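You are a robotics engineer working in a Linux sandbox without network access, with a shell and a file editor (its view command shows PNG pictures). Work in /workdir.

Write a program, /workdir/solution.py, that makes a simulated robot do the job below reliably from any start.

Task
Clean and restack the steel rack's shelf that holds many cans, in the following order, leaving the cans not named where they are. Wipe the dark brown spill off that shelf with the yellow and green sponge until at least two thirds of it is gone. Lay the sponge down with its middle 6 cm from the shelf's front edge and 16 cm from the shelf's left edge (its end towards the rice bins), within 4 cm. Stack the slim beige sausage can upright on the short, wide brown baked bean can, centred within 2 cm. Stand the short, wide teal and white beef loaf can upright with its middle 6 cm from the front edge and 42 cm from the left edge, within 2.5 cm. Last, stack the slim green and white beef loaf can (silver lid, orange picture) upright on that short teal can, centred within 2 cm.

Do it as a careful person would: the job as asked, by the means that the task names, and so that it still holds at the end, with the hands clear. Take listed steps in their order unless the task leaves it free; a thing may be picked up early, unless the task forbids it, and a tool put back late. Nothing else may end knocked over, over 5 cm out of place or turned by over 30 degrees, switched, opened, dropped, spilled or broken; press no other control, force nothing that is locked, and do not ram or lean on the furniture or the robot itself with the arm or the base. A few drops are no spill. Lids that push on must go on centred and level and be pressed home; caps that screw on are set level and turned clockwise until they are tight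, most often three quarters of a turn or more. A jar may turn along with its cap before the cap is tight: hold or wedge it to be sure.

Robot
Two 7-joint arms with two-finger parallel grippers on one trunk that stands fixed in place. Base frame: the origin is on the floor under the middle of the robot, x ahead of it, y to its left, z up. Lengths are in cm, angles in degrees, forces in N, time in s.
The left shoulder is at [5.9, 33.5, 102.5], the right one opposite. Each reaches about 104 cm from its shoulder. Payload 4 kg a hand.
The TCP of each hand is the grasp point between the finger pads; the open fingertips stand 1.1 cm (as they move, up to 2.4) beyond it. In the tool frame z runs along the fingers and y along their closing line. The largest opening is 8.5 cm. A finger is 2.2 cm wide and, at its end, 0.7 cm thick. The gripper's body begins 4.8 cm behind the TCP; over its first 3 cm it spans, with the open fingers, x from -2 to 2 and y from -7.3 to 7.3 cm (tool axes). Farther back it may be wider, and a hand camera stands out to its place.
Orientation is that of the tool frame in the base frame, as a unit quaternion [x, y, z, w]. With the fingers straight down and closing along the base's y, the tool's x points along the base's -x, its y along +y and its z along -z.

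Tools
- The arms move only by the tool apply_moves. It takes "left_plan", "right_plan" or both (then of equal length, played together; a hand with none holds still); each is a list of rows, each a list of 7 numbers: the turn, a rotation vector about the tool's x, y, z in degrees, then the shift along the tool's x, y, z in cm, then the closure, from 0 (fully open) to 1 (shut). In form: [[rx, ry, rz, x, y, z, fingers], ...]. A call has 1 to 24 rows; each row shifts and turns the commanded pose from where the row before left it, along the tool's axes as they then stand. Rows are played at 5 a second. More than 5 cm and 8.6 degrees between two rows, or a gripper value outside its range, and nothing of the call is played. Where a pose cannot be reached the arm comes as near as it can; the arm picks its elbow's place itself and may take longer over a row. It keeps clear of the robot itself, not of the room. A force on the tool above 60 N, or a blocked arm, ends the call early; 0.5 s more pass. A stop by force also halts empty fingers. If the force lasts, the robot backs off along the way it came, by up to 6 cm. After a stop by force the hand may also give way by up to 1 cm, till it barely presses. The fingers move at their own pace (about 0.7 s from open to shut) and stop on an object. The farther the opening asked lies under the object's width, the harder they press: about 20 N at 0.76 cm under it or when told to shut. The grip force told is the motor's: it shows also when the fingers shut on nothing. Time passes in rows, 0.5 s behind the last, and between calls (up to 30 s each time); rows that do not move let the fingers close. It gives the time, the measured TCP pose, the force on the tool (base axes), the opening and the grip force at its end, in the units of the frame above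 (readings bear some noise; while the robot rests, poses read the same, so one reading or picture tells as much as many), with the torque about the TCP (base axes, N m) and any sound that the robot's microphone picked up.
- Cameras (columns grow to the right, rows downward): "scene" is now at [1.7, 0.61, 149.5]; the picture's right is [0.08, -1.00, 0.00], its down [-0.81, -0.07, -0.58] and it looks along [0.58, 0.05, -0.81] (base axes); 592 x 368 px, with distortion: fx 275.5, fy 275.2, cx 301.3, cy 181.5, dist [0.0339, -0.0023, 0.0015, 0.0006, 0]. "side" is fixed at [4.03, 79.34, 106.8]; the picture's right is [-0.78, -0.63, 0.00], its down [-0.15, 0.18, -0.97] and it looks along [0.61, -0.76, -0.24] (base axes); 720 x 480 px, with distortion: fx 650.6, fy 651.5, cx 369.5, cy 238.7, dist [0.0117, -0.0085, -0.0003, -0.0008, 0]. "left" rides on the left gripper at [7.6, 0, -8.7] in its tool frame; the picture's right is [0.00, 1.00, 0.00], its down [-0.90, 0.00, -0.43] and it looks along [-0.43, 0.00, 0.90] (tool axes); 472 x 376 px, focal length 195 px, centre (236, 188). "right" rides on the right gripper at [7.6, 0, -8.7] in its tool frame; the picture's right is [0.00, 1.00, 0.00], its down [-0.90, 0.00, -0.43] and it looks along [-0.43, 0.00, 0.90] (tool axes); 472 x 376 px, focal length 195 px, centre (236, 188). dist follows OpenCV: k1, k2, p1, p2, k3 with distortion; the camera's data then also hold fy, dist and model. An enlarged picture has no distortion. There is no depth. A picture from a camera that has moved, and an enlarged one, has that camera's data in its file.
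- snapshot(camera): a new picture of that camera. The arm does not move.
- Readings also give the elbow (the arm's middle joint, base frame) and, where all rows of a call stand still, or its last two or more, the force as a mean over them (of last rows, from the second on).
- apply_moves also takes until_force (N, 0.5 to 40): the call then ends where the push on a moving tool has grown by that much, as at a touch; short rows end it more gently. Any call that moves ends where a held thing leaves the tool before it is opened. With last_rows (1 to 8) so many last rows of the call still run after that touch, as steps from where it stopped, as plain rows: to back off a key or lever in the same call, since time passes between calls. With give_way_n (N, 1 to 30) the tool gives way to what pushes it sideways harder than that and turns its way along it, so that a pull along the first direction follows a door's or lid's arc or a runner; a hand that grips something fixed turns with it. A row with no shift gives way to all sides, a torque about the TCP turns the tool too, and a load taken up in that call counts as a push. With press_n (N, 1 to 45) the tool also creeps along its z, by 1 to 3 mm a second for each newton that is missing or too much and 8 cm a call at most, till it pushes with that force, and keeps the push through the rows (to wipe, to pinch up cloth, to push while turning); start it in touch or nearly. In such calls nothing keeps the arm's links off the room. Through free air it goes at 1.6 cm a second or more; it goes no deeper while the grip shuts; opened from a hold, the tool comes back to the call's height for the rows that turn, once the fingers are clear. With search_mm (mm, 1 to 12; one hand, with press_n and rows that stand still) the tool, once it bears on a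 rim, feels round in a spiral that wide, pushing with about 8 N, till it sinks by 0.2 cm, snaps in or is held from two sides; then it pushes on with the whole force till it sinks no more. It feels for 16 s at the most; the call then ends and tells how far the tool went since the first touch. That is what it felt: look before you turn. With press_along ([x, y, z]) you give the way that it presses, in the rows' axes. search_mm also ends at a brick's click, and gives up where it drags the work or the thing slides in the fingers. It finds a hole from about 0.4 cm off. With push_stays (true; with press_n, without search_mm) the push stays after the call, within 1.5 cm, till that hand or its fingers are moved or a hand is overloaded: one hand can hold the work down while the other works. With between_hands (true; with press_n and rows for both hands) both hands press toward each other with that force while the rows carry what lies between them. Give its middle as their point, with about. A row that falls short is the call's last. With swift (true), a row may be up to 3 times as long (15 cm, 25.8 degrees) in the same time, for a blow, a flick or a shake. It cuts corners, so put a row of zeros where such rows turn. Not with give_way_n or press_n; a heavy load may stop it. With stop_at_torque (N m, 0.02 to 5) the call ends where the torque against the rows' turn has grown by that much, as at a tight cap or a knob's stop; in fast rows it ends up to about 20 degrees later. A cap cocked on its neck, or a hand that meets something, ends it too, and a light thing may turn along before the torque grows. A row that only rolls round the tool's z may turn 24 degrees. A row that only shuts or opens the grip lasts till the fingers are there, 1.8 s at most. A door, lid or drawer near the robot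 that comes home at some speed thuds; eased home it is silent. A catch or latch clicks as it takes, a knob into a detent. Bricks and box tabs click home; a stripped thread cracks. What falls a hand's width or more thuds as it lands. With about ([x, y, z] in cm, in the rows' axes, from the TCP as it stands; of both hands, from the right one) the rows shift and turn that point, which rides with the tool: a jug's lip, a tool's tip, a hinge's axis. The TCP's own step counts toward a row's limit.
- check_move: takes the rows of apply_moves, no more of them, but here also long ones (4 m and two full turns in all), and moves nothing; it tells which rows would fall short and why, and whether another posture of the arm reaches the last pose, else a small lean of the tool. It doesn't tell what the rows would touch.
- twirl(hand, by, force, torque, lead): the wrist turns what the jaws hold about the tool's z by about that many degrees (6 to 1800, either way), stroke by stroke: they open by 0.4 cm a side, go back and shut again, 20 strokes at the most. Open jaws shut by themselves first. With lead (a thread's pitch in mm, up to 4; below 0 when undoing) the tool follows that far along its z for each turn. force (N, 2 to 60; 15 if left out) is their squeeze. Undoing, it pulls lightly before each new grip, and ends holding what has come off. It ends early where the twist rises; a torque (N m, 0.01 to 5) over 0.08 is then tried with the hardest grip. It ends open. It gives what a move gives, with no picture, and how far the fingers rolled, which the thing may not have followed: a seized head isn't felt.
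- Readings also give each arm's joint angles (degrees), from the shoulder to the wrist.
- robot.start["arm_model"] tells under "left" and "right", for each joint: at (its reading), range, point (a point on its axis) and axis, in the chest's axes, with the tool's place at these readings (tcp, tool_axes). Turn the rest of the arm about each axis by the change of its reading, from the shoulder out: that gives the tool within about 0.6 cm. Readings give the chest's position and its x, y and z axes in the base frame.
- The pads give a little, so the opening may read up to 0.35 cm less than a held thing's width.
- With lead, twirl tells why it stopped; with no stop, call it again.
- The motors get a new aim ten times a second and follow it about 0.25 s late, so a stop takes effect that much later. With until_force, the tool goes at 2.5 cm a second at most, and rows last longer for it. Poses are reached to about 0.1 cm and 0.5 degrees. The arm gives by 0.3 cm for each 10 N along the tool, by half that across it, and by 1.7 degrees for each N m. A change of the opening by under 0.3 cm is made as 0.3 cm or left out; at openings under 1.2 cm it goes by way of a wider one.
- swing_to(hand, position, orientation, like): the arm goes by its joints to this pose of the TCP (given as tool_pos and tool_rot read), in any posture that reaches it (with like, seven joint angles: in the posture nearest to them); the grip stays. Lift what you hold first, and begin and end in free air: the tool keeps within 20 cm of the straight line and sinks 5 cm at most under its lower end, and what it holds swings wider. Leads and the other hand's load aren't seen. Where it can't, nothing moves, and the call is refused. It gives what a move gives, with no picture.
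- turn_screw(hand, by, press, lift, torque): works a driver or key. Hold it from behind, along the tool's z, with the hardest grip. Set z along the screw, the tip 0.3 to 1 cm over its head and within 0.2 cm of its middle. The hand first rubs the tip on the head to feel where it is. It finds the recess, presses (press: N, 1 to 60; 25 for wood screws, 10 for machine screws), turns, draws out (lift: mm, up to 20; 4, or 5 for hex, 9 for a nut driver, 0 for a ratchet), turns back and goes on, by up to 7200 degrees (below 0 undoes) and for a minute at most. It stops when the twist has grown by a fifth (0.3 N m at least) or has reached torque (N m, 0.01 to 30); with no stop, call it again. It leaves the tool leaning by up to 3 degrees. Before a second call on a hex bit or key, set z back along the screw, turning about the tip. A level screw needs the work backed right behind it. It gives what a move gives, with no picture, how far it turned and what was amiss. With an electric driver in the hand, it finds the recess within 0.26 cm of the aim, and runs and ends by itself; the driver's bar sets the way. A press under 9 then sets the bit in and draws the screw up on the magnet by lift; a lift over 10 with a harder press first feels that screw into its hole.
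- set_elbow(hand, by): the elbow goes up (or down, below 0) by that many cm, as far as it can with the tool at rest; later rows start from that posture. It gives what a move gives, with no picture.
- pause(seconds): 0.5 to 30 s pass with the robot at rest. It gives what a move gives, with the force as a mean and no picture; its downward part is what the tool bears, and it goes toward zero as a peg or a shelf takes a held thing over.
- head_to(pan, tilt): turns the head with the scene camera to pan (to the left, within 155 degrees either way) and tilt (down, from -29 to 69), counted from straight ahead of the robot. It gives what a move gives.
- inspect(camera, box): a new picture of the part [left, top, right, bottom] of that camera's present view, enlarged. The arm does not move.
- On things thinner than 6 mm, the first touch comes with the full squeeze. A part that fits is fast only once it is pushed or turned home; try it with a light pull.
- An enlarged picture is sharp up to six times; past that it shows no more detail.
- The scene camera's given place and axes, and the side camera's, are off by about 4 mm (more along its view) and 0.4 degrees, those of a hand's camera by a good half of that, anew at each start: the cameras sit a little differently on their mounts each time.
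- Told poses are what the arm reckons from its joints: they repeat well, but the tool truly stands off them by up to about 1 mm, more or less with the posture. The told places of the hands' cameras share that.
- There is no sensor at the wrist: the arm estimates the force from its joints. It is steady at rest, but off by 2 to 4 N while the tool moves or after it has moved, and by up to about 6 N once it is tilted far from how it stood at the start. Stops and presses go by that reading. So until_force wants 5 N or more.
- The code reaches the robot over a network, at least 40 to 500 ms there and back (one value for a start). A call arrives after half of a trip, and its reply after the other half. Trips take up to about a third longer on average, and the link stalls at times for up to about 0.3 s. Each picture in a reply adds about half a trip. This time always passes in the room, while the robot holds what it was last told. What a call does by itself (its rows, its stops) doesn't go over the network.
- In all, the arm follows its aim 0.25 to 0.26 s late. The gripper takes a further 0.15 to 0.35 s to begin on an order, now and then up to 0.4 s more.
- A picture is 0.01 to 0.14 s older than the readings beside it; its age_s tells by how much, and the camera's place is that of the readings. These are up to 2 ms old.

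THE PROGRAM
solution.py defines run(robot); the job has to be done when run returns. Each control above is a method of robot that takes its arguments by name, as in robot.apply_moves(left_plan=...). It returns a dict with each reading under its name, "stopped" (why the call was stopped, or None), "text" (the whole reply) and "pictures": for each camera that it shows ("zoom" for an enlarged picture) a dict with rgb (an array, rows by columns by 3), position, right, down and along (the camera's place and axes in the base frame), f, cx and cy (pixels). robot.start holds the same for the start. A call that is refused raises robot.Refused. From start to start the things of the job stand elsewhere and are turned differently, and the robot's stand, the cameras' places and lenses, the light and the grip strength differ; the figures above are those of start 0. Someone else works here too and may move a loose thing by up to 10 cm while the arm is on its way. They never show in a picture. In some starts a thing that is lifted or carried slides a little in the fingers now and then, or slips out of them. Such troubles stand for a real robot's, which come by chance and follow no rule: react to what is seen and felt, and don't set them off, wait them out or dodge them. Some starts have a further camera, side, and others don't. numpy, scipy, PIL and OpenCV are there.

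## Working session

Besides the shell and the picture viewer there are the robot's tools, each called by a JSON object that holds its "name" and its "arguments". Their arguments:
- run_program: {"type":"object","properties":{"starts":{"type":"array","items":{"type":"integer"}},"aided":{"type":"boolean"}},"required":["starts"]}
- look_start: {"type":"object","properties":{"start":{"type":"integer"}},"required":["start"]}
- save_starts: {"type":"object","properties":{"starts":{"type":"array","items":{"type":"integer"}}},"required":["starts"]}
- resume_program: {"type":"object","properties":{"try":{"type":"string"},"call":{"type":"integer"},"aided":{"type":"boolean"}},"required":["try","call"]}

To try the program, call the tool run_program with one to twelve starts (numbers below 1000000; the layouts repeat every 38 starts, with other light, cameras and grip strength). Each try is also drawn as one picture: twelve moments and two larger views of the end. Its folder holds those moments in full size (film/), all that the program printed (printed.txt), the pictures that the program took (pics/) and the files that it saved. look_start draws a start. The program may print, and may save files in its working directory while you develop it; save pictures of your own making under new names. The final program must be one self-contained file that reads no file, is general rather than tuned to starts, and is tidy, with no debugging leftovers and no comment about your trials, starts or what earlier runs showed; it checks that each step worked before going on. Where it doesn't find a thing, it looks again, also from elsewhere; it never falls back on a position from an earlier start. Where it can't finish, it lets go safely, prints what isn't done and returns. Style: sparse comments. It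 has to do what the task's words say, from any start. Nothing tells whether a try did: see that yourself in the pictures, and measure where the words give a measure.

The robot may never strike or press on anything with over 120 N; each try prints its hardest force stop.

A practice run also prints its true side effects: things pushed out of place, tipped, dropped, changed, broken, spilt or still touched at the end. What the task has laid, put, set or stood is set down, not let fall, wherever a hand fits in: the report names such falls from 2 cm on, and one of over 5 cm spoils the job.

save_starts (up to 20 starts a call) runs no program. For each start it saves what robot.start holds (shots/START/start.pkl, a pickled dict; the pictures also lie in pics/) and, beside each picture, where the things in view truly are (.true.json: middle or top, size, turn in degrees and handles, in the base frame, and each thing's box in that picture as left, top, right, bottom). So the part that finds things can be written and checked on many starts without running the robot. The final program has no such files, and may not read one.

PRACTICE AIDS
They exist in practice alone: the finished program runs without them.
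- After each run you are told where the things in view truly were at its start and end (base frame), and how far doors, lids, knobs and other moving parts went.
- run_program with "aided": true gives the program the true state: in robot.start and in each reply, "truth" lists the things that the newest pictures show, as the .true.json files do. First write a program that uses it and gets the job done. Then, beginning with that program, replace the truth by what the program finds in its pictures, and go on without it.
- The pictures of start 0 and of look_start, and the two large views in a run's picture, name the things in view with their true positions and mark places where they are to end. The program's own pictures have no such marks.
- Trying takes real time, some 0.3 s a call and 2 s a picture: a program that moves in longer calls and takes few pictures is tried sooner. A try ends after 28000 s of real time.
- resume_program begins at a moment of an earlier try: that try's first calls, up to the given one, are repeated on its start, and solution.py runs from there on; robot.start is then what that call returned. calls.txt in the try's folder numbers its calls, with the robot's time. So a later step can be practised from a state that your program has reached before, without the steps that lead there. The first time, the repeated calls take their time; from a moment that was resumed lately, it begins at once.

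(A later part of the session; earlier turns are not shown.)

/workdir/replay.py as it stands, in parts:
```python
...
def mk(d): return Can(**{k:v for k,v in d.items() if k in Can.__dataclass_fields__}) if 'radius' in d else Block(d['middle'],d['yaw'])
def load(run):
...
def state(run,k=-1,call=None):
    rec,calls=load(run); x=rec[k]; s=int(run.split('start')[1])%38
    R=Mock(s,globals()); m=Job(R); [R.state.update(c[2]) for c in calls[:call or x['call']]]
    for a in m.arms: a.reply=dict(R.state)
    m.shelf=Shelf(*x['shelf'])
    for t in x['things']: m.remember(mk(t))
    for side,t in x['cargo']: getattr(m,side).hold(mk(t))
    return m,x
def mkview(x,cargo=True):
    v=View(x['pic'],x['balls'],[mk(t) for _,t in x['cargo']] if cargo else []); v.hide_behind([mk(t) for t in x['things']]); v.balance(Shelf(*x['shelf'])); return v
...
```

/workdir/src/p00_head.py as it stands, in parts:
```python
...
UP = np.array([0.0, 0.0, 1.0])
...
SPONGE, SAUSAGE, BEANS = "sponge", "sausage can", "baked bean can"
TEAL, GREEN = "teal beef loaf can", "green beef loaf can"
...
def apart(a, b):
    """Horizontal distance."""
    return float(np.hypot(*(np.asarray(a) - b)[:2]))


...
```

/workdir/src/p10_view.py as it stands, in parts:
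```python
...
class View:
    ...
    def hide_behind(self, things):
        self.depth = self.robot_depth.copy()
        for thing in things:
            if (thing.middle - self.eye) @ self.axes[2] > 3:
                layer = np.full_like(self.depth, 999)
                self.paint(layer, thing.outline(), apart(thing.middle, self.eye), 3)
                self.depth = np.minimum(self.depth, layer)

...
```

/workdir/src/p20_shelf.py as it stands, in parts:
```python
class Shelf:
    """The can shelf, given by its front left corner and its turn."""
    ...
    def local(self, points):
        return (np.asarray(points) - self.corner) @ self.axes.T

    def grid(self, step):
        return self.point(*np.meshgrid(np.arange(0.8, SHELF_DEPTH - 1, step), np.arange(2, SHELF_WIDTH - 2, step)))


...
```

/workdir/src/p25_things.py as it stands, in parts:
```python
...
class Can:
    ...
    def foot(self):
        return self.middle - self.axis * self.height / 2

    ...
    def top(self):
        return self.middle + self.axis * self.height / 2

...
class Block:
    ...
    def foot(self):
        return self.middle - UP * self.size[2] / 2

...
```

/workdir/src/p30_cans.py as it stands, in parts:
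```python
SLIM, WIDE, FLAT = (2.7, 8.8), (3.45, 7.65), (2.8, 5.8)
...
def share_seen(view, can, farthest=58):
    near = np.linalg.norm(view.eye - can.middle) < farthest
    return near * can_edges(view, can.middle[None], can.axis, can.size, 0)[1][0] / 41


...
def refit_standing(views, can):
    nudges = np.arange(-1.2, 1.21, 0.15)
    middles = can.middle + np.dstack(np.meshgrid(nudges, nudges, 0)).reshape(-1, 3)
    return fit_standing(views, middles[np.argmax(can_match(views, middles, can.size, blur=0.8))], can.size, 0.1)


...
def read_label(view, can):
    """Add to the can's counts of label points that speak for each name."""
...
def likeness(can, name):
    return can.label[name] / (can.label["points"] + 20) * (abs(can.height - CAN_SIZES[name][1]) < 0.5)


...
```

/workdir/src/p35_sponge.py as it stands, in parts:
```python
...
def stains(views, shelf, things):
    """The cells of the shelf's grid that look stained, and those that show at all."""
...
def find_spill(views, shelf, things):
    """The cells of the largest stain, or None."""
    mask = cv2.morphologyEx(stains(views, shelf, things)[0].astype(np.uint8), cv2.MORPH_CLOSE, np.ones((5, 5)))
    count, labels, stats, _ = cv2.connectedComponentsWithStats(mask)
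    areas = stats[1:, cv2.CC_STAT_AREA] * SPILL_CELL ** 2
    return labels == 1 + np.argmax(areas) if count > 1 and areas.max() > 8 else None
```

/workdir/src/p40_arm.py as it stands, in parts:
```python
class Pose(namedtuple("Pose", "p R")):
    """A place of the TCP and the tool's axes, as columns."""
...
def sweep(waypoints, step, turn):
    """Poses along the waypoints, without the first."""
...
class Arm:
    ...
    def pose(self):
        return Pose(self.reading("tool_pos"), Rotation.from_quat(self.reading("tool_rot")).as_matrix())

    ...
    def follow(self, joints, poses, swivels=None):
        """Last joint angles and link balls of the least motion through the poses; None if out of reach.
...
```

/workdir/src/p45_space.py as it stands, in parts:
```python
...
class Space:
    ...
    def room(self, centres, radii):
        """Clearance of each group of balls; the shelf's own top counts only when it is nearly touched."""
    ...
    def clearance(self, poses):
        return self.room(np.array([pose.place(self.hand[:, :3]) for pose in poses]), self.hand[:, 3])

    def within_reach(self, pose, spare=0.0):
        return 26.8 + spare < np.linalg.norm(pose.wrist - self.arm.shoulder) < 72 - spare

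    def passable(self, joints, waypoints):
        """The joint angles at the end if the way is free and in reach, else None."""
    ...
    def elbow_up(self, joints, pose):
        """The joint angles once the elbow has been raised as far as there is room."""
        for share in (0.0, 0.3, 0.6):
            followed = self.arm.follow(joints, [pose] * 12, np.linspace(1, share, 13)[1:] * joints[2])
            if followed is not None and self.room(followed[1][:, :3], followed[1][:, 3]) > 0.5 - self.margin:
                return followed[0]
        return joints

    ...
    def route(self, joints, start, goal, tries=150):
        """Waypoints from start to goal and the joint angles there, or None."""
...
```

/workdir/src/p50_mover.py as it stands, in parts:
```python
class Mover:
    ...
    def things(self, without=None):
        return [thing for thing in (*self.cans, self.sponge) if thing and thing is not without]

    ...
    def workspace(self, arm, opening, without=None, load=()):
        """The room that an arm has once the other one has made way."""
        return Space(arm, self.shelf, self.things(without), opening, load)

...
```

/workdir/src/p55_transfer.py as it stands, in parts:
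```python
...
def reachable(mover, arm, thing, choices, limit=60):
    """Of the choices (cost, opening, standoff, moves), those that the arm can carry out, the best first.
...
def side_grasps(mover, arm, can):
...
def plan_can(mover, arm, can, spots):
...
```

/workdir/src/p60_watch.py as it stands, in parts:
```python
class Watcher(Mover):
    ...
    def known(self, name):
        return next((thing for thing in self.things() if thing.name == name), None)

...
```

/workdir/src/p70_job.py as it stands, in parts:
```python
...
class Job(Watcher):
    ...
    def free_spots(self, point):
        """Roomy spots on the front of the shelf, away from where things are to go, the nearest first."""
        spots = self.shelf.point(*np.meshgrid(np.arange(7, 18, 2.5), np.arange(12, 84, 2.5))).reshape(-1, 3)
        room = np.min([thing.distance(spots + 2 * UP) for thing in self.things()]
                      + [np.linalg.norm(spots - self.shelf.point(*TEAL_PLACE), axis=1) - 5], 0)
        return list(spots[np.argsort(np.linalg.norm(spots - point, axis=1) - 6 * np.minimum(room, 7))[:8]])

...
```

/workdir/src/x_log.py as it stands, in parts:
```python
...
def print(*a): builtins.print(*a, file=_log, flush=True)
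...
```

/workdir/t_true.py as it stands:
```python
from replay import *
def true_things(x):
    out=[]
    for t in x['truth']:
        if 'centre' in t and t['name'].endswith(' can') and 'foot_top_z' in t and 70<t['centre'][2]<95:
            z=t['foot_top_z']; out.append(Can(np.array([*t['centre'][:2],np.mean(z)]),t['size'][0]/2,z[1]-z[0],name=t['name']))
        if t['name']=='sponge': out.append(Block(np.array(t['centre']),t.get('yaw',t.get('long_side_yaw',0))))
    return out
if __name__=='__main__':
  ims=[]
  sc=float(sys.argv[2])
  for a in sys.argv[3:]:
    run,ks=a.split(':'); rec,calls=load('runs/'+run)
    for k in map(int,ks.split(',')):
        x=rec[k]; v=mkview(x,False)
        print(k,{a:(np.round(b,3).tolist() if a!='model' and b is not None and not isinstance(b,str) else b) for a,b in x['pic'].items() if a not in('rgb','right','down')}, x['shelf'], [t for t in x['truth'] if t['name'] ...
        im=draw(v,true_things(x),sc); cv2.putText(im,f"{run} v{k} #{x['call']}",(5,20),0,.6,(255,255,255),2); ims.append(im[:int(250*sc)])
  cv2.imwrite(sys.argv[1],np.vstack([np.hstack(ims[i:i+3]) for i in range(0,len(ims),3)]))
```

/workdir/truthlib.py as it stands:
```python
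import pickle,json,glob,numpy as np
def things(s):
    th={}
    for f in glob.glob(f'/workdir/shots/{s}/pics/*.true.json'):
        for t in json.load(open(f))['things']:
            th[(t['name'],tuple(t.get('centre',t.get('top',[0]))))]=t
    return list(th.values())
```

{"name": "run_program", "arguments": {"starts": [5,18,31,36,11,1,4,6], "aided": true}}

```text
start 5: the program ran to its end; ended at 248 s after 144 calls; force stops 0; side effects: none; picture: runs/011_start5/film.png
truly, at the start (base frame, cm): sponge middle [75.6, 34.2, 73.8]; rack can shelf top [85.1, 4.0, 72.2], turned -90.0 degrees; sausage can middle [81.3, -19.8, 76.6], turned -54.0 degrees; baked bean can middle [86.0, -10.2, 75.9], turned -60.0 degrees; family size beef loaf can middle [84.6, -26.7, 76.1], turned -116.0 degrees; small beef loaf can middle [87.0, 19.5, 76.6], turned -82.0 degrees; scoop well glass lid middle [23.9, 71.3, 80.0], turned to -0.0 degrees (shut 0.0, open 122.0); red rice glass lid middle [64.0, 71.4, 80.0], turned to -0.0 degrees (shut 0.0, open 122.0); empty sticky rice well lid middle [23.9, 102.4, 89.9], turned to -0.0 degrees (shut 0.0, open 80.0)
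truly, at the end (base frame, cm): sponge middle [75.2, 33.9, 73.8]; rack can shelf top [85.1, 4.0, 72.2], turned -90.0 degrees; sausage can middle [86.2, -10.2, 84.1], turned -27.0 degrees; baked bean can middle [86.0, -10.2, 75.9], turned -60.0 degrees; family size beef loaf can middle [76.1, 8.0, 76.1], turned -100.0 degrees; small beef loaf can middle [76.2, 8.0, 84.4], turned -80.0 degrees; tomato sardine can middle [86.8, 43.5, 76.6], turned 21.0 degrees; green pea can middle [87.4, 8.6, 76.6], turned -61.0 degrees; brine sardine can middle [93.0, 30.9, 76.6], turned -41.0 degrees; mixed pea can middle [93.7, -23.2, 76.6], turned -68.0 degrees; tuna can middle [94.3, -36.7, 75.1], turned -121.0 degrees; soy sauce sardine can middle [93.5, 15.0, 76.6], turned -53.0 degrees; chilli sardine can middle [93.4, 39.1, 76.6], turned -83.0 degrees; stick broom middle [88.4, -47.3, 49.5], turned -99.0 degrees; brine sardine can middle [94.2, 4.0, 76.6], turned -49.0 degrees; vermicelli pack middle [72.8, 43.5, 50.1], turned 0.0 degrees
truly, parts that move: scoop well glass lid turns from 0 (shut) to 122 (open) degrees: -0 at the start, -0 to -0 on the way, -0 at the end; red rice glass lid turns from 0 (shut) to 122 (open) degrees: -0 at the start, -0 to -0 on the way, -0 at the end; empty sticky rice well lid turns from 0 (shut) to 80 (open) degrees: -0 at the start, -0 to -0 on the way, -0 at the end

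start 18: the program ran to its end; ended at 148 s after 64 calls; force stops 0; side effects: none; picture: runs/011_start18/film.png
truly, at the start (base frame, cm): sponge middle [78.3, 25.1, 73.8]; rack can shelf top [80.0, -1.0, 72.2], turned -90.0 degrees; sausage can middle [76.3, -24.8, 76.6], turned -54.0 degrees; baked bean can middle [81.0, -15.2, 75.9], turned -60.0 degrees; family size beef loaf can middle [79.6, -31.7, 76.1], turned -116.0 degrees; small beef loaf can middle [82.0, 14.5, 76.6], turned -82.0 degrees; green pea can middle [82.4, 3.6, 76.6], turned -61.0 degrees; tomato mackerel can middle [86.6, -4.2, 110.8], turned -85.0 degrees; tomato sardine can middle [81.8, 38.5, 76.6], turned 21.0 degrees
truly, at the end (base frame, cm): sponge middle [70.3, 28.9, 73.8]; rack can shelf top [80.0, -1.0, 72.2], turned -90.0 degrees; sausage can middle [76.3, -24.8, 76.6], turned -54.0 degrees; baked bean can middle [81.0, -15.2, 75.9], turned -60.0 degrees; family size beef loaf can middle [79.6, -31.7, 76.1], turned -116.0 degrees; small beef loaf can middle [82.0, 14.5, 76.6], turned -82.0 degrees; tomato sardine can middle [81.8, 38.5, 76.6], turned 21.0 degrees; brine sardine can middle [88.0, 25.9, 76.6], turned -41.0 degrees; mixed pea can middle [88.7, -28.2, 76.6], turned -68.0 degrees; chilli sardine can middle [88.4, 34.1, 76.6], turned -83.0 degrees; tuna can middle [89.3, -41.7, 75.1], turned -121.0 degrees; green pea can middle [82.4, 3.6, 76.6], turned -61.0 degrees; soy sauce sardine can middle [88.5, 10.0, 76.6], turned -53.0 degrees; vermicelli pack middle [67.8, 38.5, 50.1], turned 0.0 degrees; stick broom middle [83.4, -52.3, 49.5], turned -99.0 degrees; coconut milk pouch middle [73.7, -37.3, 47.7], turned -90.0 degrees
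truly, parts that move: scoop well glass lid turns from 0 (shut) to 122 (open) degrees: -0 at the start, -0 to -0 on the way, -0 at the end; red rice glass lid turns from 0 (shut) to 122 (open) degrees: -0 at the start, -0 to -0 on the way, -0 at the end
Stopped: no free way to the sausage can. Not done: stack the sausage can on the baked bean can; put the teal beef loaf can in its place; stack the green beef loaf can on the teal beef loaf can.

start 31: the program ran to its end; ended at 253 s after 125 calls; force stops 0; side effects: none; picture: runs/011_start31/film.png
truly, at the start (base frame, cm): sponge middle [63.3, 31.2, 73.8]; rack can shelf top [65.1, 4.0, 72.2], turned -90.0 degrees; sausage can middle [61.3, -19.8, 76.6], turned -54.0 degrees; baked bean can middle [64.4, -10.1, 75.9], turned -95.0 degrees; family size beef loaf can middle [64.6, -26.7, 76.1], turned -116.0 degrees; small beef loaf can middle [67.0, 19.5, 76.6], turned -82.0 degrees; tomato mackerel can middle [71.6, 0.8, 110.8], turned -85.0 degrees; radio volume knob middle [62.1, 17.8, 143.8], turned to 0.0 degrees (shut 0.0, open 270.0); radio tuning knob middle [62.1, 13.1, 143.8], turned to 0.0 degrees (shut 0.0, open 270.0); instant noodle cup middle [67.0, -10.0, 142.3], turned -98.0 degrees; instant noodle cup middle [67.0, -20.5, 142.3], turned -88.0 degrees; green pea can middle [67.4, 8.6, 76.6], turned -61.0 degrees; instant noodle cup middle [67.0, -31.0, 142.3], turned -78.0 degrees; radio middle [67.2, 23.0, 147.8], turned -90.0 degrees
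truly, at the end (base frame, cm): sponge middle [55.5, 33.5, 73.8]; rack can shelf top [65.1, 4.0, 72.2], turned -90.0 degrees; sausage can middle [64.4, -10.2, 84.1], turned -27.0 degrees; baked bean can middle [64.4, -10.1, 75.9], turned -95.0 degrees; family size beef loaf can middle [56.0, 7.7, 76.1], turned -92.0 degrees; small beef loaf can middle [62.5, 14.0, 76.6], turned -82.0 degrees; green pea can middle [67.4, 8.6, 76.6], turned -61.0 degrees; soy sauce sardine can middle [73.5, 15.0, 76.6], turned -53.0 degrees; brine sardine can middle [74.2, 4.0, 76.6], turned -49.0 degrees; brine sardine can middle [73.0, 30.9, 76.6], turned -41.0 degrees; tomato sardine can middle [66.8, 43.5, 76.6], turned 21.0 degrees; mixed pea can middle [73.7, -23.2, 76.6], turned -68.0 degrees; chilli sardine can middle [73.4, 39.1, 76.6], turned -83.0 degrees; tomato mackerel can middle [71.6, 0.8, 110.8], turned -85.0 degrees; cane vinegar pouch middle [52.8, -3.6, 47.5], turned -90.0 degrees; soy sauce pouch middle [53.0, -13.2, 47.7], turned -90.0 degrees
truly, parts that move: radio volume knob turns from 0 (shut) to 270 (open) degrees: 0 at the start, 0 to 0 on the way, 0 at the end; radio tuning knob turns from 0 (shut) to 270 (open) degrees: 0 at the start, 0 to 0 on the way, 0 at the end; red rice glass lid turns from 0 (shut) to 122 (open) degrees: -0 at the start, -0 to -0 on the way, -0 at the end
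Stopped: no free way to the green beef loaf can. Not done: stack the green beef loaf can on the teal beef loaf can.

start 36: the program ran to its end; ended at 141 s after 65 calls; force stops 0; side effects: none; picture: runs/011_start36/film.png
truly, at the start (base frame, cm): sponge middle [69.9, 31.2, 73.8]; rack can shelf top [80.0, -1.0, 72.2], turned -90.0 degrees; sausage can middle [76.3, -24.8, 76.6], turned -54.0 degrees; baked bean can middle [79.4, -14.2, 75.9], turned 132.0 degrees; family size beef loaf can middle [79.6, -31.7, 76.1], turned -116.0 degrees; small beef loaf can middle [82.0, 14.5, 76.6], turned -82.0 degrees; scoop well glass lid middle [18.9, 66.3, 80.0], turned to -0.0 degrees (shut 0.0, open 122.0); red rice glass lid middle [59.0, 66.4, 80.0], turned to -0.0 degrees (shut 0.0, open 122.0)
truly, at the end (base frame, cm): sponge middle [70.2, 29.0, 73.8]; rack can shelf top [80.0, -1.0, 72.2], turned -90.0 degrees; sausage can middle [76.3, -24.8, 76.6], turned -54.0 degrees; baked bean can middle [79.4, -14.2, 75.9], turned 132.0 degrees; family size beef loaf can middle [79.6, -31.7, 76.1], turned -116.0 degrees; small beef loaf can middle [82.0, 14.5, 76.6], turned -82.0 degrees; tomato sardine can middle [81.8, 38.5, 76.6], turned 21.0 degrees; brine sardine can middle [88.0, 25.9, 76.6], turned -41.0 degrees; mixed pea can middle [88.7, -28.2, 76.6], turned -68.0 degrees; chilli sardine can middle [88.4, 34.1, 76.6], turned -83.0 degrees; green pea can middle [82.4, 3.6, 76.6], turned -61.0 degrees; soy sauce sardine can middle [88.5, 10.0, 76.6], turned -53.0 degrees; tuna can middle [89.3, -41.7, 75.1], turned -121.0 degrees; vermicelli pack middle [67.8, 38.5, 50.1], turned 0.0 degrees; soy sauce pouch middle [68.0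, -18.2, 47.7], turned -90.0 degrees; ketchup pouch middle [71.6, -27.5, 46.8], turned -85.0 degrees
truly, parts that move: scoop well glass lid turns from 0 (shut) to 122 (open) degrees: -0 at the start, -0 to -0 on the way, -0 at the end; red rice glass lid turns from 0 (shut) to 122 (open) degrees: -0 at the start, -0 to -0 on the way, -0 at the end
Stopped: no free way to the sausage can. Not done: stack the sausage can on the baked bean can; put the teal beef loaf can in its place; stack the green beef loaf can on the teal beef loaf can.

start 11: the program ran to its end; ended at 373 s after 196 calls; force stops 0; side effects: none; picture: runs/011_start11/film.png
truly, at the start (base frame, cm): sponge middle [56.2, 36.1, 73.8]; rack can shelf top [65.1, 4.0, 72.2], turned -90.0 degrees; sausage can middle [61.3, -19.8, 76.6], turned -54.0 degrees; baked bean can middle [65.9, -11.1, 75.9], turned -91.0 degrees; family size beef loaf can middle [64.6, -26.7, 76.1], turned -116.0 degrees; small beef loaf can middle [67.0, 19.5, 76.6], turned -82.0 degrees; tomato mackerel can middle [71.6, 0.8, 110.8], turned -85.0 degrees; radio volume knob middle [62.1, 17.8, 143.8], turned to 0.0 degrees (shut 0.0, open 270.0); radio tuning knob middle [62.1, 13.1, 143.8], turned to 0.0 degrees (shut 0.0, open 270.0); instant noodle cup middle [67.0, -20.5, 142.3], turned -88.0 degrees; instant noodle cup middle [67.0, -10.0, 142.3], turned -98.0 degrees; green pea can middle [67.4, 8.6, 76.6], turned -61.0 degrees; instant noodle cup middle [67.0, -31.0, 142.3], turned -78.0 degrees; soy sauce sardine can middle [73.5, 15.0, 76.6], turned -53.0 degrees
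truly, at the end (base frame, cm): sponge middle [55.3, 33.7, 73.8]; rack can shelf top [65.1, 4.0, 72.2], turned -90.0 degrees; sausage can middle [66.0, -11.2, 84.1], turned -44.0 degrees; baked bean can middle [65.9, -11.1, 75.9], turned -91.0 degrees; family size beef loaf can middle [64.6, -26.7, 76.1], turned -116.0 degrees; small beef loaf can middle [67.0, 19.5, 76.6], turned -82.0 degrees; green pea can middle [67.4, 8.6, 76.6], turned -61.0 degrees; soy sauce sardine can middle [73.5, 15.0, 76.6], turned -53.0 degrees; brine sardine can middle [73.0, 30.9, 76.6], turned -41.0 degrees; brine sardine can middle [74.2, 4.0, 76.6], turned -49.0 degrees; tomato sardine can middle [66.8, 43.5, 76.6], turned 21.0 degrees; mixed pea can middle [73.7, -23.2, 76.6], turned -68.0 degrees; chilli sardine can middle [73.4, 39.1, 76.6], turned -83.0 degrees; tomato mackerel can middle [71.6, 0.8, 110.8], turned -85.0 degrees; cane vinegar pouch middle [52.8, -3.6, 47.5], turned -90.0 degrees; soy sauce pouch middle [53.0, -13.2, 47.7], turned -90.0 degrees
truly, parts that move: radio volume knob turns from 0 (shut) to 270 (open) degrees: 0 at the start, 0 to 0 on the way, 0 at the end; radio tuning knob turns from 0 (shut) to 270 (open) degrees: 0 at the start, 0 to 0 on the way, 0 at the end; red rice glass lid turns from 0 (shut) to 122 (open) degrees: -0 at the start, -0 to -0 on the way, -0 at the end
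Stopped: no free way to the teal beef loaf can. Not done: put the teal beef loaf can in its place; stack the green beef loaf can on the teal beef loaf can.

start 1: the program ran to its end; ended at 175 s after 79 calls; force stops 0; side effects: none; picture: runs/011_start1/film.png
truly, at the start (base frame, cm): sponge middle [77.2, 24.1, 73.8]; rack can shelf top [80.0, -1.0, 72.2], turned -90.0 degrees; sausage can middle [76.3, -24.8, 76.6], turned -54.0 degrees; baked bean can middle [81.3, -12.7, 75.9], turned -175.0 degrees; family size beef loaf can middle [79.6, -31.7, 76.1], turned -116.0 degrees; small beef loaf can middle [82.0, 14.5, 76.6], turned -82.0 degrees
truly, at the end (base frame, cm): sponge middle [70.3, 28.9, 73.8]; rack can shelf top [80.0, -1.0, 72.2], turned -90.0 degrees; sausage can middle [81.2, -12.9, 84.1], turned -18.0 degrees; baked bean can middle [81.3, -12.7, 75.9], turned -175.0 degrees; family size beef loaf can middle [79.6, -31.7, 76.1], turned -116.0 degrees; small beef loaf can middle [82.0, 14.5, 76.6], turned -82.0 degrees; tomato sardine can middle [81.8, 38.5, 76.6], turned 21.0 degrees; green pea can middle [82.4, 3.6, 76.6], turned -61.0 degrees; brine sardine can middle [88.0, 25.9, 76.6], turned -41.0 degrees; mixed pea can middle [88.7, -28.2, 76.6], turned -68.0 degrees; soy sauce sardine can middle [88.5, 10.0, 76.6], turned -53.0 degrees; chilli sardine can middle [88.4, 34.1, 76.6], turned -83.0 degrees; tuna can middle [89.3, -41.7, 75.1], turned -121.0 degrees; brine sardine can middle [89.2, -1.0, 76.6], turned -49.0 degrees; vermicelli pack middle [67.8, 38.5, 50.1], turned 0.0 degrees; soy sauce pouch middle [68.0, -18.2, 47.7], turned -90.0 degrees
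truly, parts that move: scoop well glass lid turns from 0 (shut) to 122 (open) degrees: -0 at the start, -0 to -0 on the way, -0 at the end; red rice glass lid turns from 0 (shut) to 122 (open) degrees: -0 at the start, -0 to -0 on the way, -0 at the end
Stopped: no free way to the teal beef loaf can. Not done: put the teal beef loaf can in its place; stack the green beef loaf can on the teal beef loaf can.

start 4: the program ran to its end; ended at 176 s after 46 calls; force stops 0; side effects: sponge was laid on the spill, not wiped over it; picture: runs/011_start4/film.png
truly, at the start (base frame, cm): sponge middle [75.6, 36.8, 73.8]; rack can shelf top [80.1, 9.1, 72.2], turned -90.0 degrees; sausage can middle [76.3, -14.8, 76.6], turned -54.0 degrees; baked bean can middle [81.0, -0.8, 75.9], turned -177.0 degrees; family size beef loaf can middle [79.6, -21.7, 76.1], turned -116.0 degrees; small beef loaf can middle [82.0, 24.5, 76.6], turned -82.0 degrees
truly, at the end (base frame, cm): sponge middle [75.7, 36.9, 73.8]; rack can shelf top [80.1, 9.1, 72.2], turned -90.0 degrees; sausage can middle [76.3, -14.8, 76.6], turned -54.0 degrees; baked bean can middle [81.0, -0.8, 75.9], turned -177.0 degrees; family size beef loaf can middle [79.6, -21.7, 76.1], turned -116.0 degrees; small beef loaf can middle [82.0, 24.5, 76.6], turned -82.0 degrees; tomato sardine can middle [81.8, 48.6, 76.6], turned 21.0 degrees; green pea can middle [82.4, 13.7, 76.6], turned -61.0 degrees; brine sardine can middle [88.0, 35.9, 76.6], turned -41.0 degrees; mixed pea can middle [88.7, -18.2, 76.6], turned -68.0 degrees; soy sauce sardine can middle [88.5, 20.1, 76.6], turned -53.0 degrees; chilli sardine can middle [88.4, 44.1, 76.6], turned -83.0 degrees; tuna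 can middle [89.3, -31.7, 75.1], turned -121.0 degrees; brine sardine can middle [89.2, 9.0, 76.6], turned -49.0 degrees; vermicelli pack middle [67.8, 48.5, 50.1], turned 0.0 degrees; soy sauce pouch middle [68.0, -8.2, 47.7], turned -90.0 degrees
truly, parts that move: red rice glass lid turns from 0 (shut) to 122 (open) degrees: -0 at the start, -0 to -0 on the way, -0 at the end
Stopped: no free way to the place for the sponge. Not done: wipe the spill; put the sponge in its place; stack the sausage can on the baked bean can; put the teal beef loaf can in its place; stack the green beef loaf can on the teal beef loaf can.

start 6: the program ran to its end; ended at 208 s after 103 calls; force stops 0; side effects: none; picture: runs/011_start6/film.png
truly, at the start (base frame, cm): sponge middle [69.0, 25.6, 73.8]; rack can shelf top [75.0, -1.0, 72.2], turned -90.0 degrees; sausage can middle [71.3, -24.8, 76.6], turned -54.0 degrees; baked bean can middle [77.1, -15.2, 75.9], turned 173.0 degrees; family size beef loaf can middle [74.6, -31.7, 76.1], turned -116.0 degrees; small beef loaf can middle [77.0, 14.5, 76.6], turned -82.0 degrees; tomato mackerel can middle [81.6, -4.2, 110.8], turned -85.0 degrees
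truly, at the end (base frame, cm): sponge middle [65.2, 29.1, 73.8]; rack can shelf top [75.0, -1.0, 72.2], turned -90.0 degrees; sausage can middle [77.2, -15.0, 84.1], turned -23.0 degrees; baked bean can middle [77.1, -15.2, 75.9], turned 173.0 degrees; family size beef loaf can middle [74.6, -31.7, 76.1], turned -116.0 degrees; small beef loaf can middle [77.0, 14.5, 76.6], turned -82.0 degrees; green pea can middle [77.4, 3.6, 76.6], turned -61.0 degrees; soy sauce sardine can middle [83.5, 10.0, 76.6], turned -53.0 degrees; brine sardine can middle [83.0, 25.9, 76.6], turned -41.0 degrees; tuna can middle [84.3, -41.7, 75.1], turned -121.0 degrees; tomato sardine can middle [76.8, 38.5, 76.6], turned 21.0 degrees; mixed pea can middle [83.7, -28.2, 76.6], turned -68.0 degrees; chilli sardine can middle [83.4, 34.1, 76.6], turned -83.0 degrees; brine sardine can middle [84.2, -1.0, 76.6], turned -49.0 degrees; stick broom middle [78.4, -52.3, 49.5], turned -99.0 degrees; vermicelli pack middle [62.8, 38.5, 50.1], turned 0.0 degrees
truly, parts that move: red rice glass lid turns from 0 (shut) to 122 (open) degrees: -0 at the start, -0 to -0 on the way, -0 at the end; scoop well glass lid turns from 0 (shut) to 122 (open) degrees: -0 at the start, -0 to -0 on the way, -0 at the end
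Stopped: no free way to the teal beef loaf can. Not done: put the teal beef loaf can in its place; stack the green beef loaf can on the teal beef loaf can.
```

```bash
cd /workdir && python ev.py runs/011* | cut -c1-420; python - <<'E'
from t_true import *
for s in (18,36,11,1,6):
    rec,_=load(f'runs/011_start{s}'); x=rec[-1]; sh=Shelf(*x['shelf']); T=[c for y in rec for c in true_things(y)]
    print(s,[(sh.local(t['middle']).round(1).tolist(),round(t['match'],2)) for t in x['things'] if 'radius' in t and min(np.linalg.norm(c.middle-t['middle']) for c in T)>1])
E
```

```text
011_start1 F65 S6:13 b.64/0.13 g.30/-0.00 s.49/0.01 t.46/0.00 |ws W3/35 |ps |ss |pt #74!no free way to the teal beef loaf can #74!no free way to the teal beef loaf can #74!no free way to the teal beef loaf can #74!no free way to the teal beef loaf can #74!no free way to the teal beef loaf can #74!no free way to the teal beef loaf can #74!no free way to the teal beef loaf can
011_start11 F50 S6:12 b.72/0.16 g.22/-0.00 s.42/0.02 t.37/0.00 |ws W10/33 W0/33 |ps |ss #64 v19 GONE 'sausage can', [11.5, 69.9, 4.4] S3:13 #82 v27 GONE '', [13.7, 76.0, 12.2] S2:12bgt #89 v31 GONE '', [13.7, 76.0, 12.2] S2:12bgt #97 v35 GONE '', [13.7, 76.0, 12.2] S2:12bgt #105 v39 GONE '', [13.7, 76.0, 12.2] S2:12bgt #113 v43 GONE '', [13.7, 76.0, 12.2] S2:12bgt #120 v47 GONE '', [13.7, 76.0, 12.2] S2:12bgt #127 v5
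011_start18 F65 S6:14 b.59/0.13 g.29/-0.00 s.42/0.01 t.50/0.00 |ws W4/34 |ps |ss #59!no free way to the sausage can #59!no free way to the sausage can #59!no free way to the sausage can #59!no free way to the sausage can #59!no free way to the sausage can #59!no free way to the sausage can #59!no free way to the sausage can
011_start31 F50 S6:12 b.66/0.15 g.23/-0.00 s.29/0.01 t.18/0.00 |ws W10/32 W0/32 |ps |ss |pt #99 v34 GONE 'green beef loaf can', [17.0, 30.5, 4.4] S3:11bsg |sg #119!no free way to the green beef loaf can #119!no free way to the green beef loaf can #119!no free way to the green beef loaf can #119!no free way to the green beef loaf can #119!no free way to the green beef loaf can #119!no free way to the green beef loaf c
011_start36 F65 S6:14 b.62/0.14 g.27/-0.00 s.41/0.01 t.43/0.00 |ws W12/34 W0/34 |ps |ss #60!no free way to the sausage can #60!no free way to the sausage can #60!no free way to the sausage can #60!no free way to the sausage can #60!no free way to the sausage can #60!no free way to the sausage can #60!no free way to the sausage can
011_start4 F65 S6:14 b.57/0.12 g.26/-0.00 s.40/0.01 t.39/0.00 |ws #32!no free way over the spill #32!no free way to the place for the sponge #32!no free way to the place for the sponge #32!no free way to the place for the sponge #32!no free way to the place for the sponge #32!no free way to the place for the sponge #32!no free way to the place for the sponge #32!no free way to the place for the sponge
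011_start5 F70 S6:14 b.60/0.13 g.23/-0.00 s.43/0.00 t.48/0.00 |ws #35 v8 GONE '', [14.7, 59.8, 12.1] S3:12 W34/34 W6/34 W0/34 |ps |ss |pt |sg |LL S4:13
011_start6 F60 S6:13 b.73/0.18 g.25/-0.00 s.43/0.07 t.19/0.00 |ws W15/33 W0/33 |ps |ss #69 v20 GONE '', [14.5, 75.8, 12.1] S3:13 |pt #96!no free way to the teal beef loaf can #96!no free way to the teal beef loaf can #96!no free way to the teal beef loaf can #96!no free way to the teal beef loaf can #96!no free way to the teal beef loaf can #96!no free way to the teal beef loaf can #96!no free way to the teal beef lo
18 [([14.0, 76.1, 12.1], np.float64(0.5)), ([14.9, 59.4, 12.1], np.float64(0.48))]
36 [([13.3, 58.7, 12.1], np.float64(0.56)), ([14.3, 75.8, 12.1], np.float64(0.49))]
11 [([13.7, 76.0, 12.2], np.float64(0.47))]
1 [([14.0, 76.0, 12.1], np.float64(0.48))]
6 [([13.9, 76.0, 12.2], np.float64(0.45))]
```

```bash
cd /workdir && cat > t_lab2.py <<'E'
from t_true import *
import collections
TN = {'sausage can':SAUSAGE, 'baked bean can':BEANS, 'family size beef loaf can':TEAL, 'small beef loaf can':GREEN}
N=collections.defaultdict(list)
for run in sys.argv[1:]:
    rec,_=load(run)
    for k,x in enumerate(rec[:60]):
        if x['side']=='head' or not x['truth'] or 'check_cargo' in x['tag'] or 'note_grasp' in x['tag']: continue
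        v=mkview(x); cans=[c for c in true_things(x) if isinstance(c,Can)]; held=[t.get('name') for _,t in x['cargo']]
        for c in cans:
            if c.name not in TN or TN[c.name] in held: continue
            v.hide_behind([o for o in cans if o is not c])
            if share_seen(v,c,40)>.5:
                read_label(v,c); n=c.label['points']
                if n>100: N[TN[c.name],'up' if c.foot[2]>74 else ''].append((likeness(c,TN[c.name]),refit_standing([v],c).match,run[5:],k))
            if c.radius>3 and not any(o is not c and apart(o.middle,c.middle)<7 and o.foot[2]>74 for o in cans):
                g=Can(c.top+4.4*UP,*SLIM)
                if share_seen(v,g,40)>.35:
                    g=refit_standing([v],g); read_label(v,g); nm=SAUSAGE if 'bean' in c.name else GREEN
                    if g.label['points']>100: N[nm,'ghost'].append((likeness(g,nm),g.match,run[5:],k))
for k in sorted(N):
    a=np.array([r[:2] for r in N[k]]); print(k,len(a),np.percentile(a[:,0],[0,1,5,50,95,99,100]),np.percentile(a[:,1],[0,5,50,95,100]),[r[2:] for r in sorted(N[k])[:2]])
E
python t_lab2.py runs/010* runs/011*
```

```text
('baked bean can', '') 331 [0.34 0.4  0.46 0.63 0.72 0.76 0.84] [0.44 0.53 0.66 0.79 0.87] [('010_start20', 10), ('010_start20', 31)]
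('green beef loaf can', '') 320 [-0.05  0.03  0.12  0.24  0.32  0.36  0.43] [0.46 0.51 0.62 0.72 0.81] [('010_start9', 47), ('010_start36', 38)]
('green beef loaf can', 'ghost') 191 [-0.29 -0.24 -0.19 -0.03  0.01  0.04  0.06] [0.16 0.27 0.4  0.48 0.54] [('010_start18', 17), ('010_start16', 21)]
('green beef loaf can', 'up') 8 [0.22 0.22 0.23 0.26 0.27 0.27 0.27] [0.5  0.51 0.64 0.7  0.7 ] [('010_start2', 56), ('011_start5', 50)]
('sausage can', '') 153 [0.   0.01 0.03 0.4  0.51 0.55 0.56] [0.52 0.54 0.61 0.67 0.7 ] [('010_start31', 21), ('011_start31', 21)]
('sausage can', 'ghost') 237 [0. 0. 0. 0. 0. 0. 0.] [0.23 0.27 0.4  0.57 0.62] [('010_start18', 10), ('011_start11', 2)]
('sausage can', 'up') 51 [0.16 0.2  0.31 0.49 0.57 0.58 0.59] [0.5  0.51 0.63 0.69 0.74] [('010_start9', 28), ('010_start24', 37)]
('teal beef loaf can', '') 191 [0.   0.   0.   0.34 0.57 0.59 0.61] [0.51 0.54 0.61 0.71 0.73] [('011_start6', 24), ('011_start31', 31)]
```

```bash
cd /workdir && python - <<'E'
from t_true import *
rec,calls=load('runs/011_start31'); k=max(i for i,x in enumerate(rec) if x['call']<=120)
m,x=state('runs/011_start31',k); g=m.known(GREEN)
print([(t.name[:3],m.shelf.local(t.middle).round(1).tolist()) for t in m.things()])
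for a in m.arms:
    ch=list(side_grasps(m,a,g)); print(a.side,a.pose.p,len(ch),[(round(c[3][0].heading),round(c[3][0].pitch),round(g.top[2]-c[3][0].p[2],1),c[1]) for c in sorted(ch,key=lambda c:c[0])][:12], len(list(reachable(m,a,g,ch))))
E
```

```text
[('bak', [14.2, 60.0, 3.8]), ('', [17.3, 41.4, 4.4]), ('', [23.9, 46.1, 4.4]), ('', [23.6, 35.0, 4.4]), ('', [23.0, 19.2, 4.4]), ('', [23.7, 73.0, 4.4]), ('', [23.2, 11.1, 4.4]), ('', [16.7, 6.7, 4.4]), ('', [24.4, 86.6, 2.9]), ('sau', [15.0, 60.5, 11.9]), ('gre', [12.7, 35.9, 4.4]), ('tea', [6.0, 42.0, 3.9]), ('spo', [5.4, 16.6, 1.6])]
left [51.94 21.73 82.1 ] 11 [(-54, 20, np.float64(4.3), 7.2), (-54, 20, np.float64(3.5), 7.2), (-54, 13, np.float64(2.7), 7.2), (-54, 27, np.float64(4.3), 7.2), (-54, 20, np.float64(2.7), 7.2), (-54, 13, np.float64(1.9), 7.2), (-54, 27, np.float64(3.5), 7.2), (-54, 20, np.float64(1.9), 7.2), (-54, 27, np.float64(2.7), 7.2), (-54, 27, np.float64(1.9), 7.2), (-54, 35, np.float64(4.3), 7.2)] 0
right [48.23  4.26 75.73] 0 [] 0
```

```bash
cd /workdir && python - <<'E'
from t_true import *
rec,calls=load('runs/011_start31'); k=max(i for i,x in enumerate(rec) if x['call']<=120)
m,x=state('runs/011_start31',k); g=m.known(GREEN); a=m.left
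print(a.joints,a.limits.tolist(),a.shoulder,a.pivots[0])
for c,op,so,mv in side_grasps(m,a,g):
    r=m.workspace(a,op).route(a.joints,a.pose,so,tries=15); sp=m.workspace(a,op,g)
    print(so.p,m.workspace(a,op).clearance([so]),r and r[1], sp.clearance(sweep([so,*mv],1.2,3.5)).round(2), np.linalg.norm(so.wrist-a.shoulder))
E
```

```text
[-13.6  47.    2.  134.5  62.6 -57.3   0.7] [[-175.0, 175.0], [-126.0, 126.0], [-175.0, 175.0], [2.0, 145.0], [-175.0, 175.0], [-117.0, 117.0], [-175.0, 175.0]] [  6.04  33.54 102.47] [ 6.04 33.   89.63]
[57.95 20.35 80.3 ] [1.02] [-21.4   67.65  -2.91 117.33  72.83 -75.83   5.66] [0.74 0.77 0.67 0.78 0.88 0.51 0.39] 39.039269919246046
[57.95 20.35 81.1 ] [1.79] [-21.46  66.43  -3.   117.9   72.95 -75.58   5.04] [1.53 1.49 1.46 1.47 0.88 0.51 0.39] 38.73487018337877
[57.95 20.35 78.7 ] [0.64] [-18.68  64.42  -1.49 118.19  70.93 -69.55   3.08] [0.36 0.34 0.54 0.61 0.86 0.5  0.39] 38.616983944041934
[57.95 20.35 79.5 ] [1.43] [-18.75  63.18  -1.59 118.69  71.17 -69.25   2.36] [1.15 1.06 1.33 1.31 0.86 0.5  0.39] 38.3515794726025
[57.95 20.35 80.3 ] [2.23] [-18.82  61.94  -1.69 119.16  71.43 -68.93   1.61] [1.95 1.81 2.06 1.43 0.86 0.5  0.39] 38.10112658639242
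[57.95 20.35 81.1 ] [2.24] [-18.89  60.7   -1.79 119.61  71.71 -68.61   0.81] [2.29 2.28 2.19 1.44 0.86 0.5  0.39] 37.865921965023546
[57.95 20.35 78.7 ] [1.87] [-15.75  59.01  -0.5  119.46  70.15 -62.05  -1.48] [1.58 1.45 1.74 1.43 0.86 0.5  0.36] 38.086403858210225
[57.95 20.35 79.5 ] [2.32] [-15.83  57.74  -0.6  119.81  70.61 -61.65  -2.43] [2.25 2.22 2.15 1.43 0.86 0.5  0.36] 37.89063324408517
[57.95 20.35 80.3 ] [2.32] [-15.91  56.47  -0.71 120.13  71.11 -61.26  -3.42] [2.25 2.27 2.15 1.43 0.86 0.5  0.36] 37.71082094604749
[57.95 20.35 81.1 ] [2.32] [-15.99  55.2   -0.82 120.42  71.62 -60.85  -4.45] [2.25 2.27 2.16 1.43 0.86 0.5  0.39] 37.54719623636279
[57.95 20.35 78.7 ] [1.74] [-11.98  53.25   0.22 119.26  71.13 -52.34  -8.62] [1.38 1.08 0.85 0.71 0.65 0.5  0.17] 38.181317124458445
```

```bash
cd /workdir && python - <<'E'
from t_true import *
rec,calls=load('runs/011_start31'); k=max(i for i,x in enumerate(rec) if x['call']<=120)
m,x=state('runs/011_start31',k); g=m.known(GREEN); a=m.left
for c,op,so,mv in list(side_grasps(m,a,g))[2:4]:
    r=m.workspace(a,op).route(a.joints,a.pose,so,tries=15); sp=m.workspace(a,op,g); j=sp.elbow_up(r[1],so)
    f=a.follow(j,sweep([so,*mv],3,6)); print(j,f and f[0],f and sp.room(f[1][:,:3],f[1][:,3]),sp.passable(j,[so,*mv]),sp.within_reach(mv[0]))
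print(len(list(reachable(m,a,g,side_grasps(m,a,g)))))
print(plan_can(m,a,g,[m.known(TEAL).top]))
p=plan_can(m,a,g,m.free_spots(g.foot)); print(p and m.shelf.local(p.spot))
E
```

```text
[-17.55  64.36   0.   118.23  70.67 -70.84   2.59] [ -9.48  67.51  -4.09 110.94  61.78 -65.98   0.31] -1.4487046037770863 None True
[-17.55  63.12   0.   118.73  70.91 -70.6    1.86] [ -9.43  66.34  -4.04 111.49  61.93 -65.75  -0.32] -1.3080198396776321 None True
0
None
None
```

```bash
cd /workdir && python - <<'E'
from t_true import *
for s in (11,31,36,6,18):
    run=f'runs/011_start{s}'; rec,calls=load(run); ks=[i for i,x in enumerate(rec) if x['tag'][-2:][0]=='wipe_once'][:3]
    x=rec[ks[0]]; sh=Shelf(*x['shelf']); th=[mk(t) for t in x['things']]; G=sh.local(sh.grid(.25))
    sp=find_spill([mkview(dict(y,things=x['things'],shelf=x['shelf'])) for y in rec[:6]],sh,th)
    st,shown=stains([mkview(rec[k]) for k in ks],sh,th); near=cv2.dilate(sp.astype('u1'),np.ones((25,65)))>0
    rng=lambda m:(G[m].min(0)[:2],G[m].max(0)[:2],m.sum()/16) if m.any() else None
    c=mk(x['cargo'][0][1]); t=[t for t in x['truth'] if t['name']=='sponge'][0]
    print(s,'spill',rng(sp),'left',rng(st&near),'hidden',(sp&~shown).sum()/16,'cargo',sh.local(c.middle),round(c.yaw),'true',sh.local(t['centre']),'pitch',round(Pose(*x['poses'][x['cargo'][0][0]][:2]).pitch))
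E
grep -B9 -m1 WIPED runs/011_start6/log.txt | cut -c1-170
```

```text
11 spill (array([ 3.3 , 38.25]), array([ 9.55, 45.5 ]), np.float64(32.8125)) left (array([ 1.3 , 35.25]), array([ 7.05, 37.25]), np.float64(9.625)) hidden 0.0 cargo [ 6.37 33.86  3.08] 0 true [ 5.9  33.76  2.8 ] pitch 32
31 spill (array([ 3.05, 38.  ]), array([ 9.55, 45.25]), np.float64(32.1875)) left (array([ 0.8, 35. ]), array([ 8.8 , 37.25]), np.float64(10.4375)) hidden 0.0 cargo [ 6.24 33.56  3.12] 0 true [ 5.85 33.5   2.9 ] pitch 46
36 spill (array([ 3.05, 38.  ]), array([ 9.55, 45.5 ]), np.float64(33.75)) left (array([ 0.8, 35. ]), array([ 6.05, 37.75]), np.float64(11.75)) hidden 0.0 cargo [ 6.34 34.1   3.52] 0 true [ 5.79 34.02  3.3 ] pitch 32
6 spill (array([ 3.3 , 37.75]), array([ 9.55, 45.25]), np.float64(32.6875)) left (array([ 0.8 , 34.75]), array([ 8.3 , 37.25]), np.float64(14.6875)) hidden 0.0 cargo [ 6.33 33.51  3.06] 0 true [ 5.89 33.37  2.8 ] pitch 33
18 spill (array([ 3.05, 37.75]), array([ 9.55, 45.5 ]), np.float64(34.125)) left (array([ 5.05, 35.  ]), array([ 7.8, 36.5]), np.float64(4.125)) hidden 0.0 cargo [ 6.3  33.36  3.03] 0 true [ 6.02 33.39  2.7 ] pitch 39
  #40 82s(15) apply r 3 [ 54.6 -15.2  82.2] 48 35 q [-6, 47, -6, 131, 50, -51, 2] F [1.0, -0.3, 0.1] 8.52 0.1  
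      true move sponge [69.  25.6 73.8] -> [69.1 26.  75.1] 
    glance r 9  
  #42 86s(29) apply l 17 [64.9 11.3 77. ] -10 32 q [34, 58, 9, 120, -14, -54, -8] F [2.5, -0.8, 0.4] 4.63 5.5  
  #43 88s(9) apply l 3 [65.  11.3 75.2] -10 32 q [34, 61, 9, 118, -15, -54, -9] F [2.0, -0.9, 4.3] 4.68 7.1  
  #44 93s(38) apply l 24 [64.9 11.2 75. ] -10 32 q [34, 61, 9, 118, -14, -55, -9] F [2.4, -5.5, 5.2] 4.68 6.4  
  #45 98s(36) apply l 24 [64.9 11.2 75.1] -10 32 q [34, 61, 9, 118, -14, -55, -9] F [3.1, -5.3, 4.7] 4.68 6.6  
  #46 100s(8) apply l 3 [64.8 11.6 76.7] -10 33 q [34, 58, 10, 119, -15, -53, -8] F [1.6, -0.9, -0.9] 4.63 5.4  
      true move sponge [69.1 26.  75.1] -> [65.9 11.5 75. ] 
    WIPED 14.6875 of 32.6875
```

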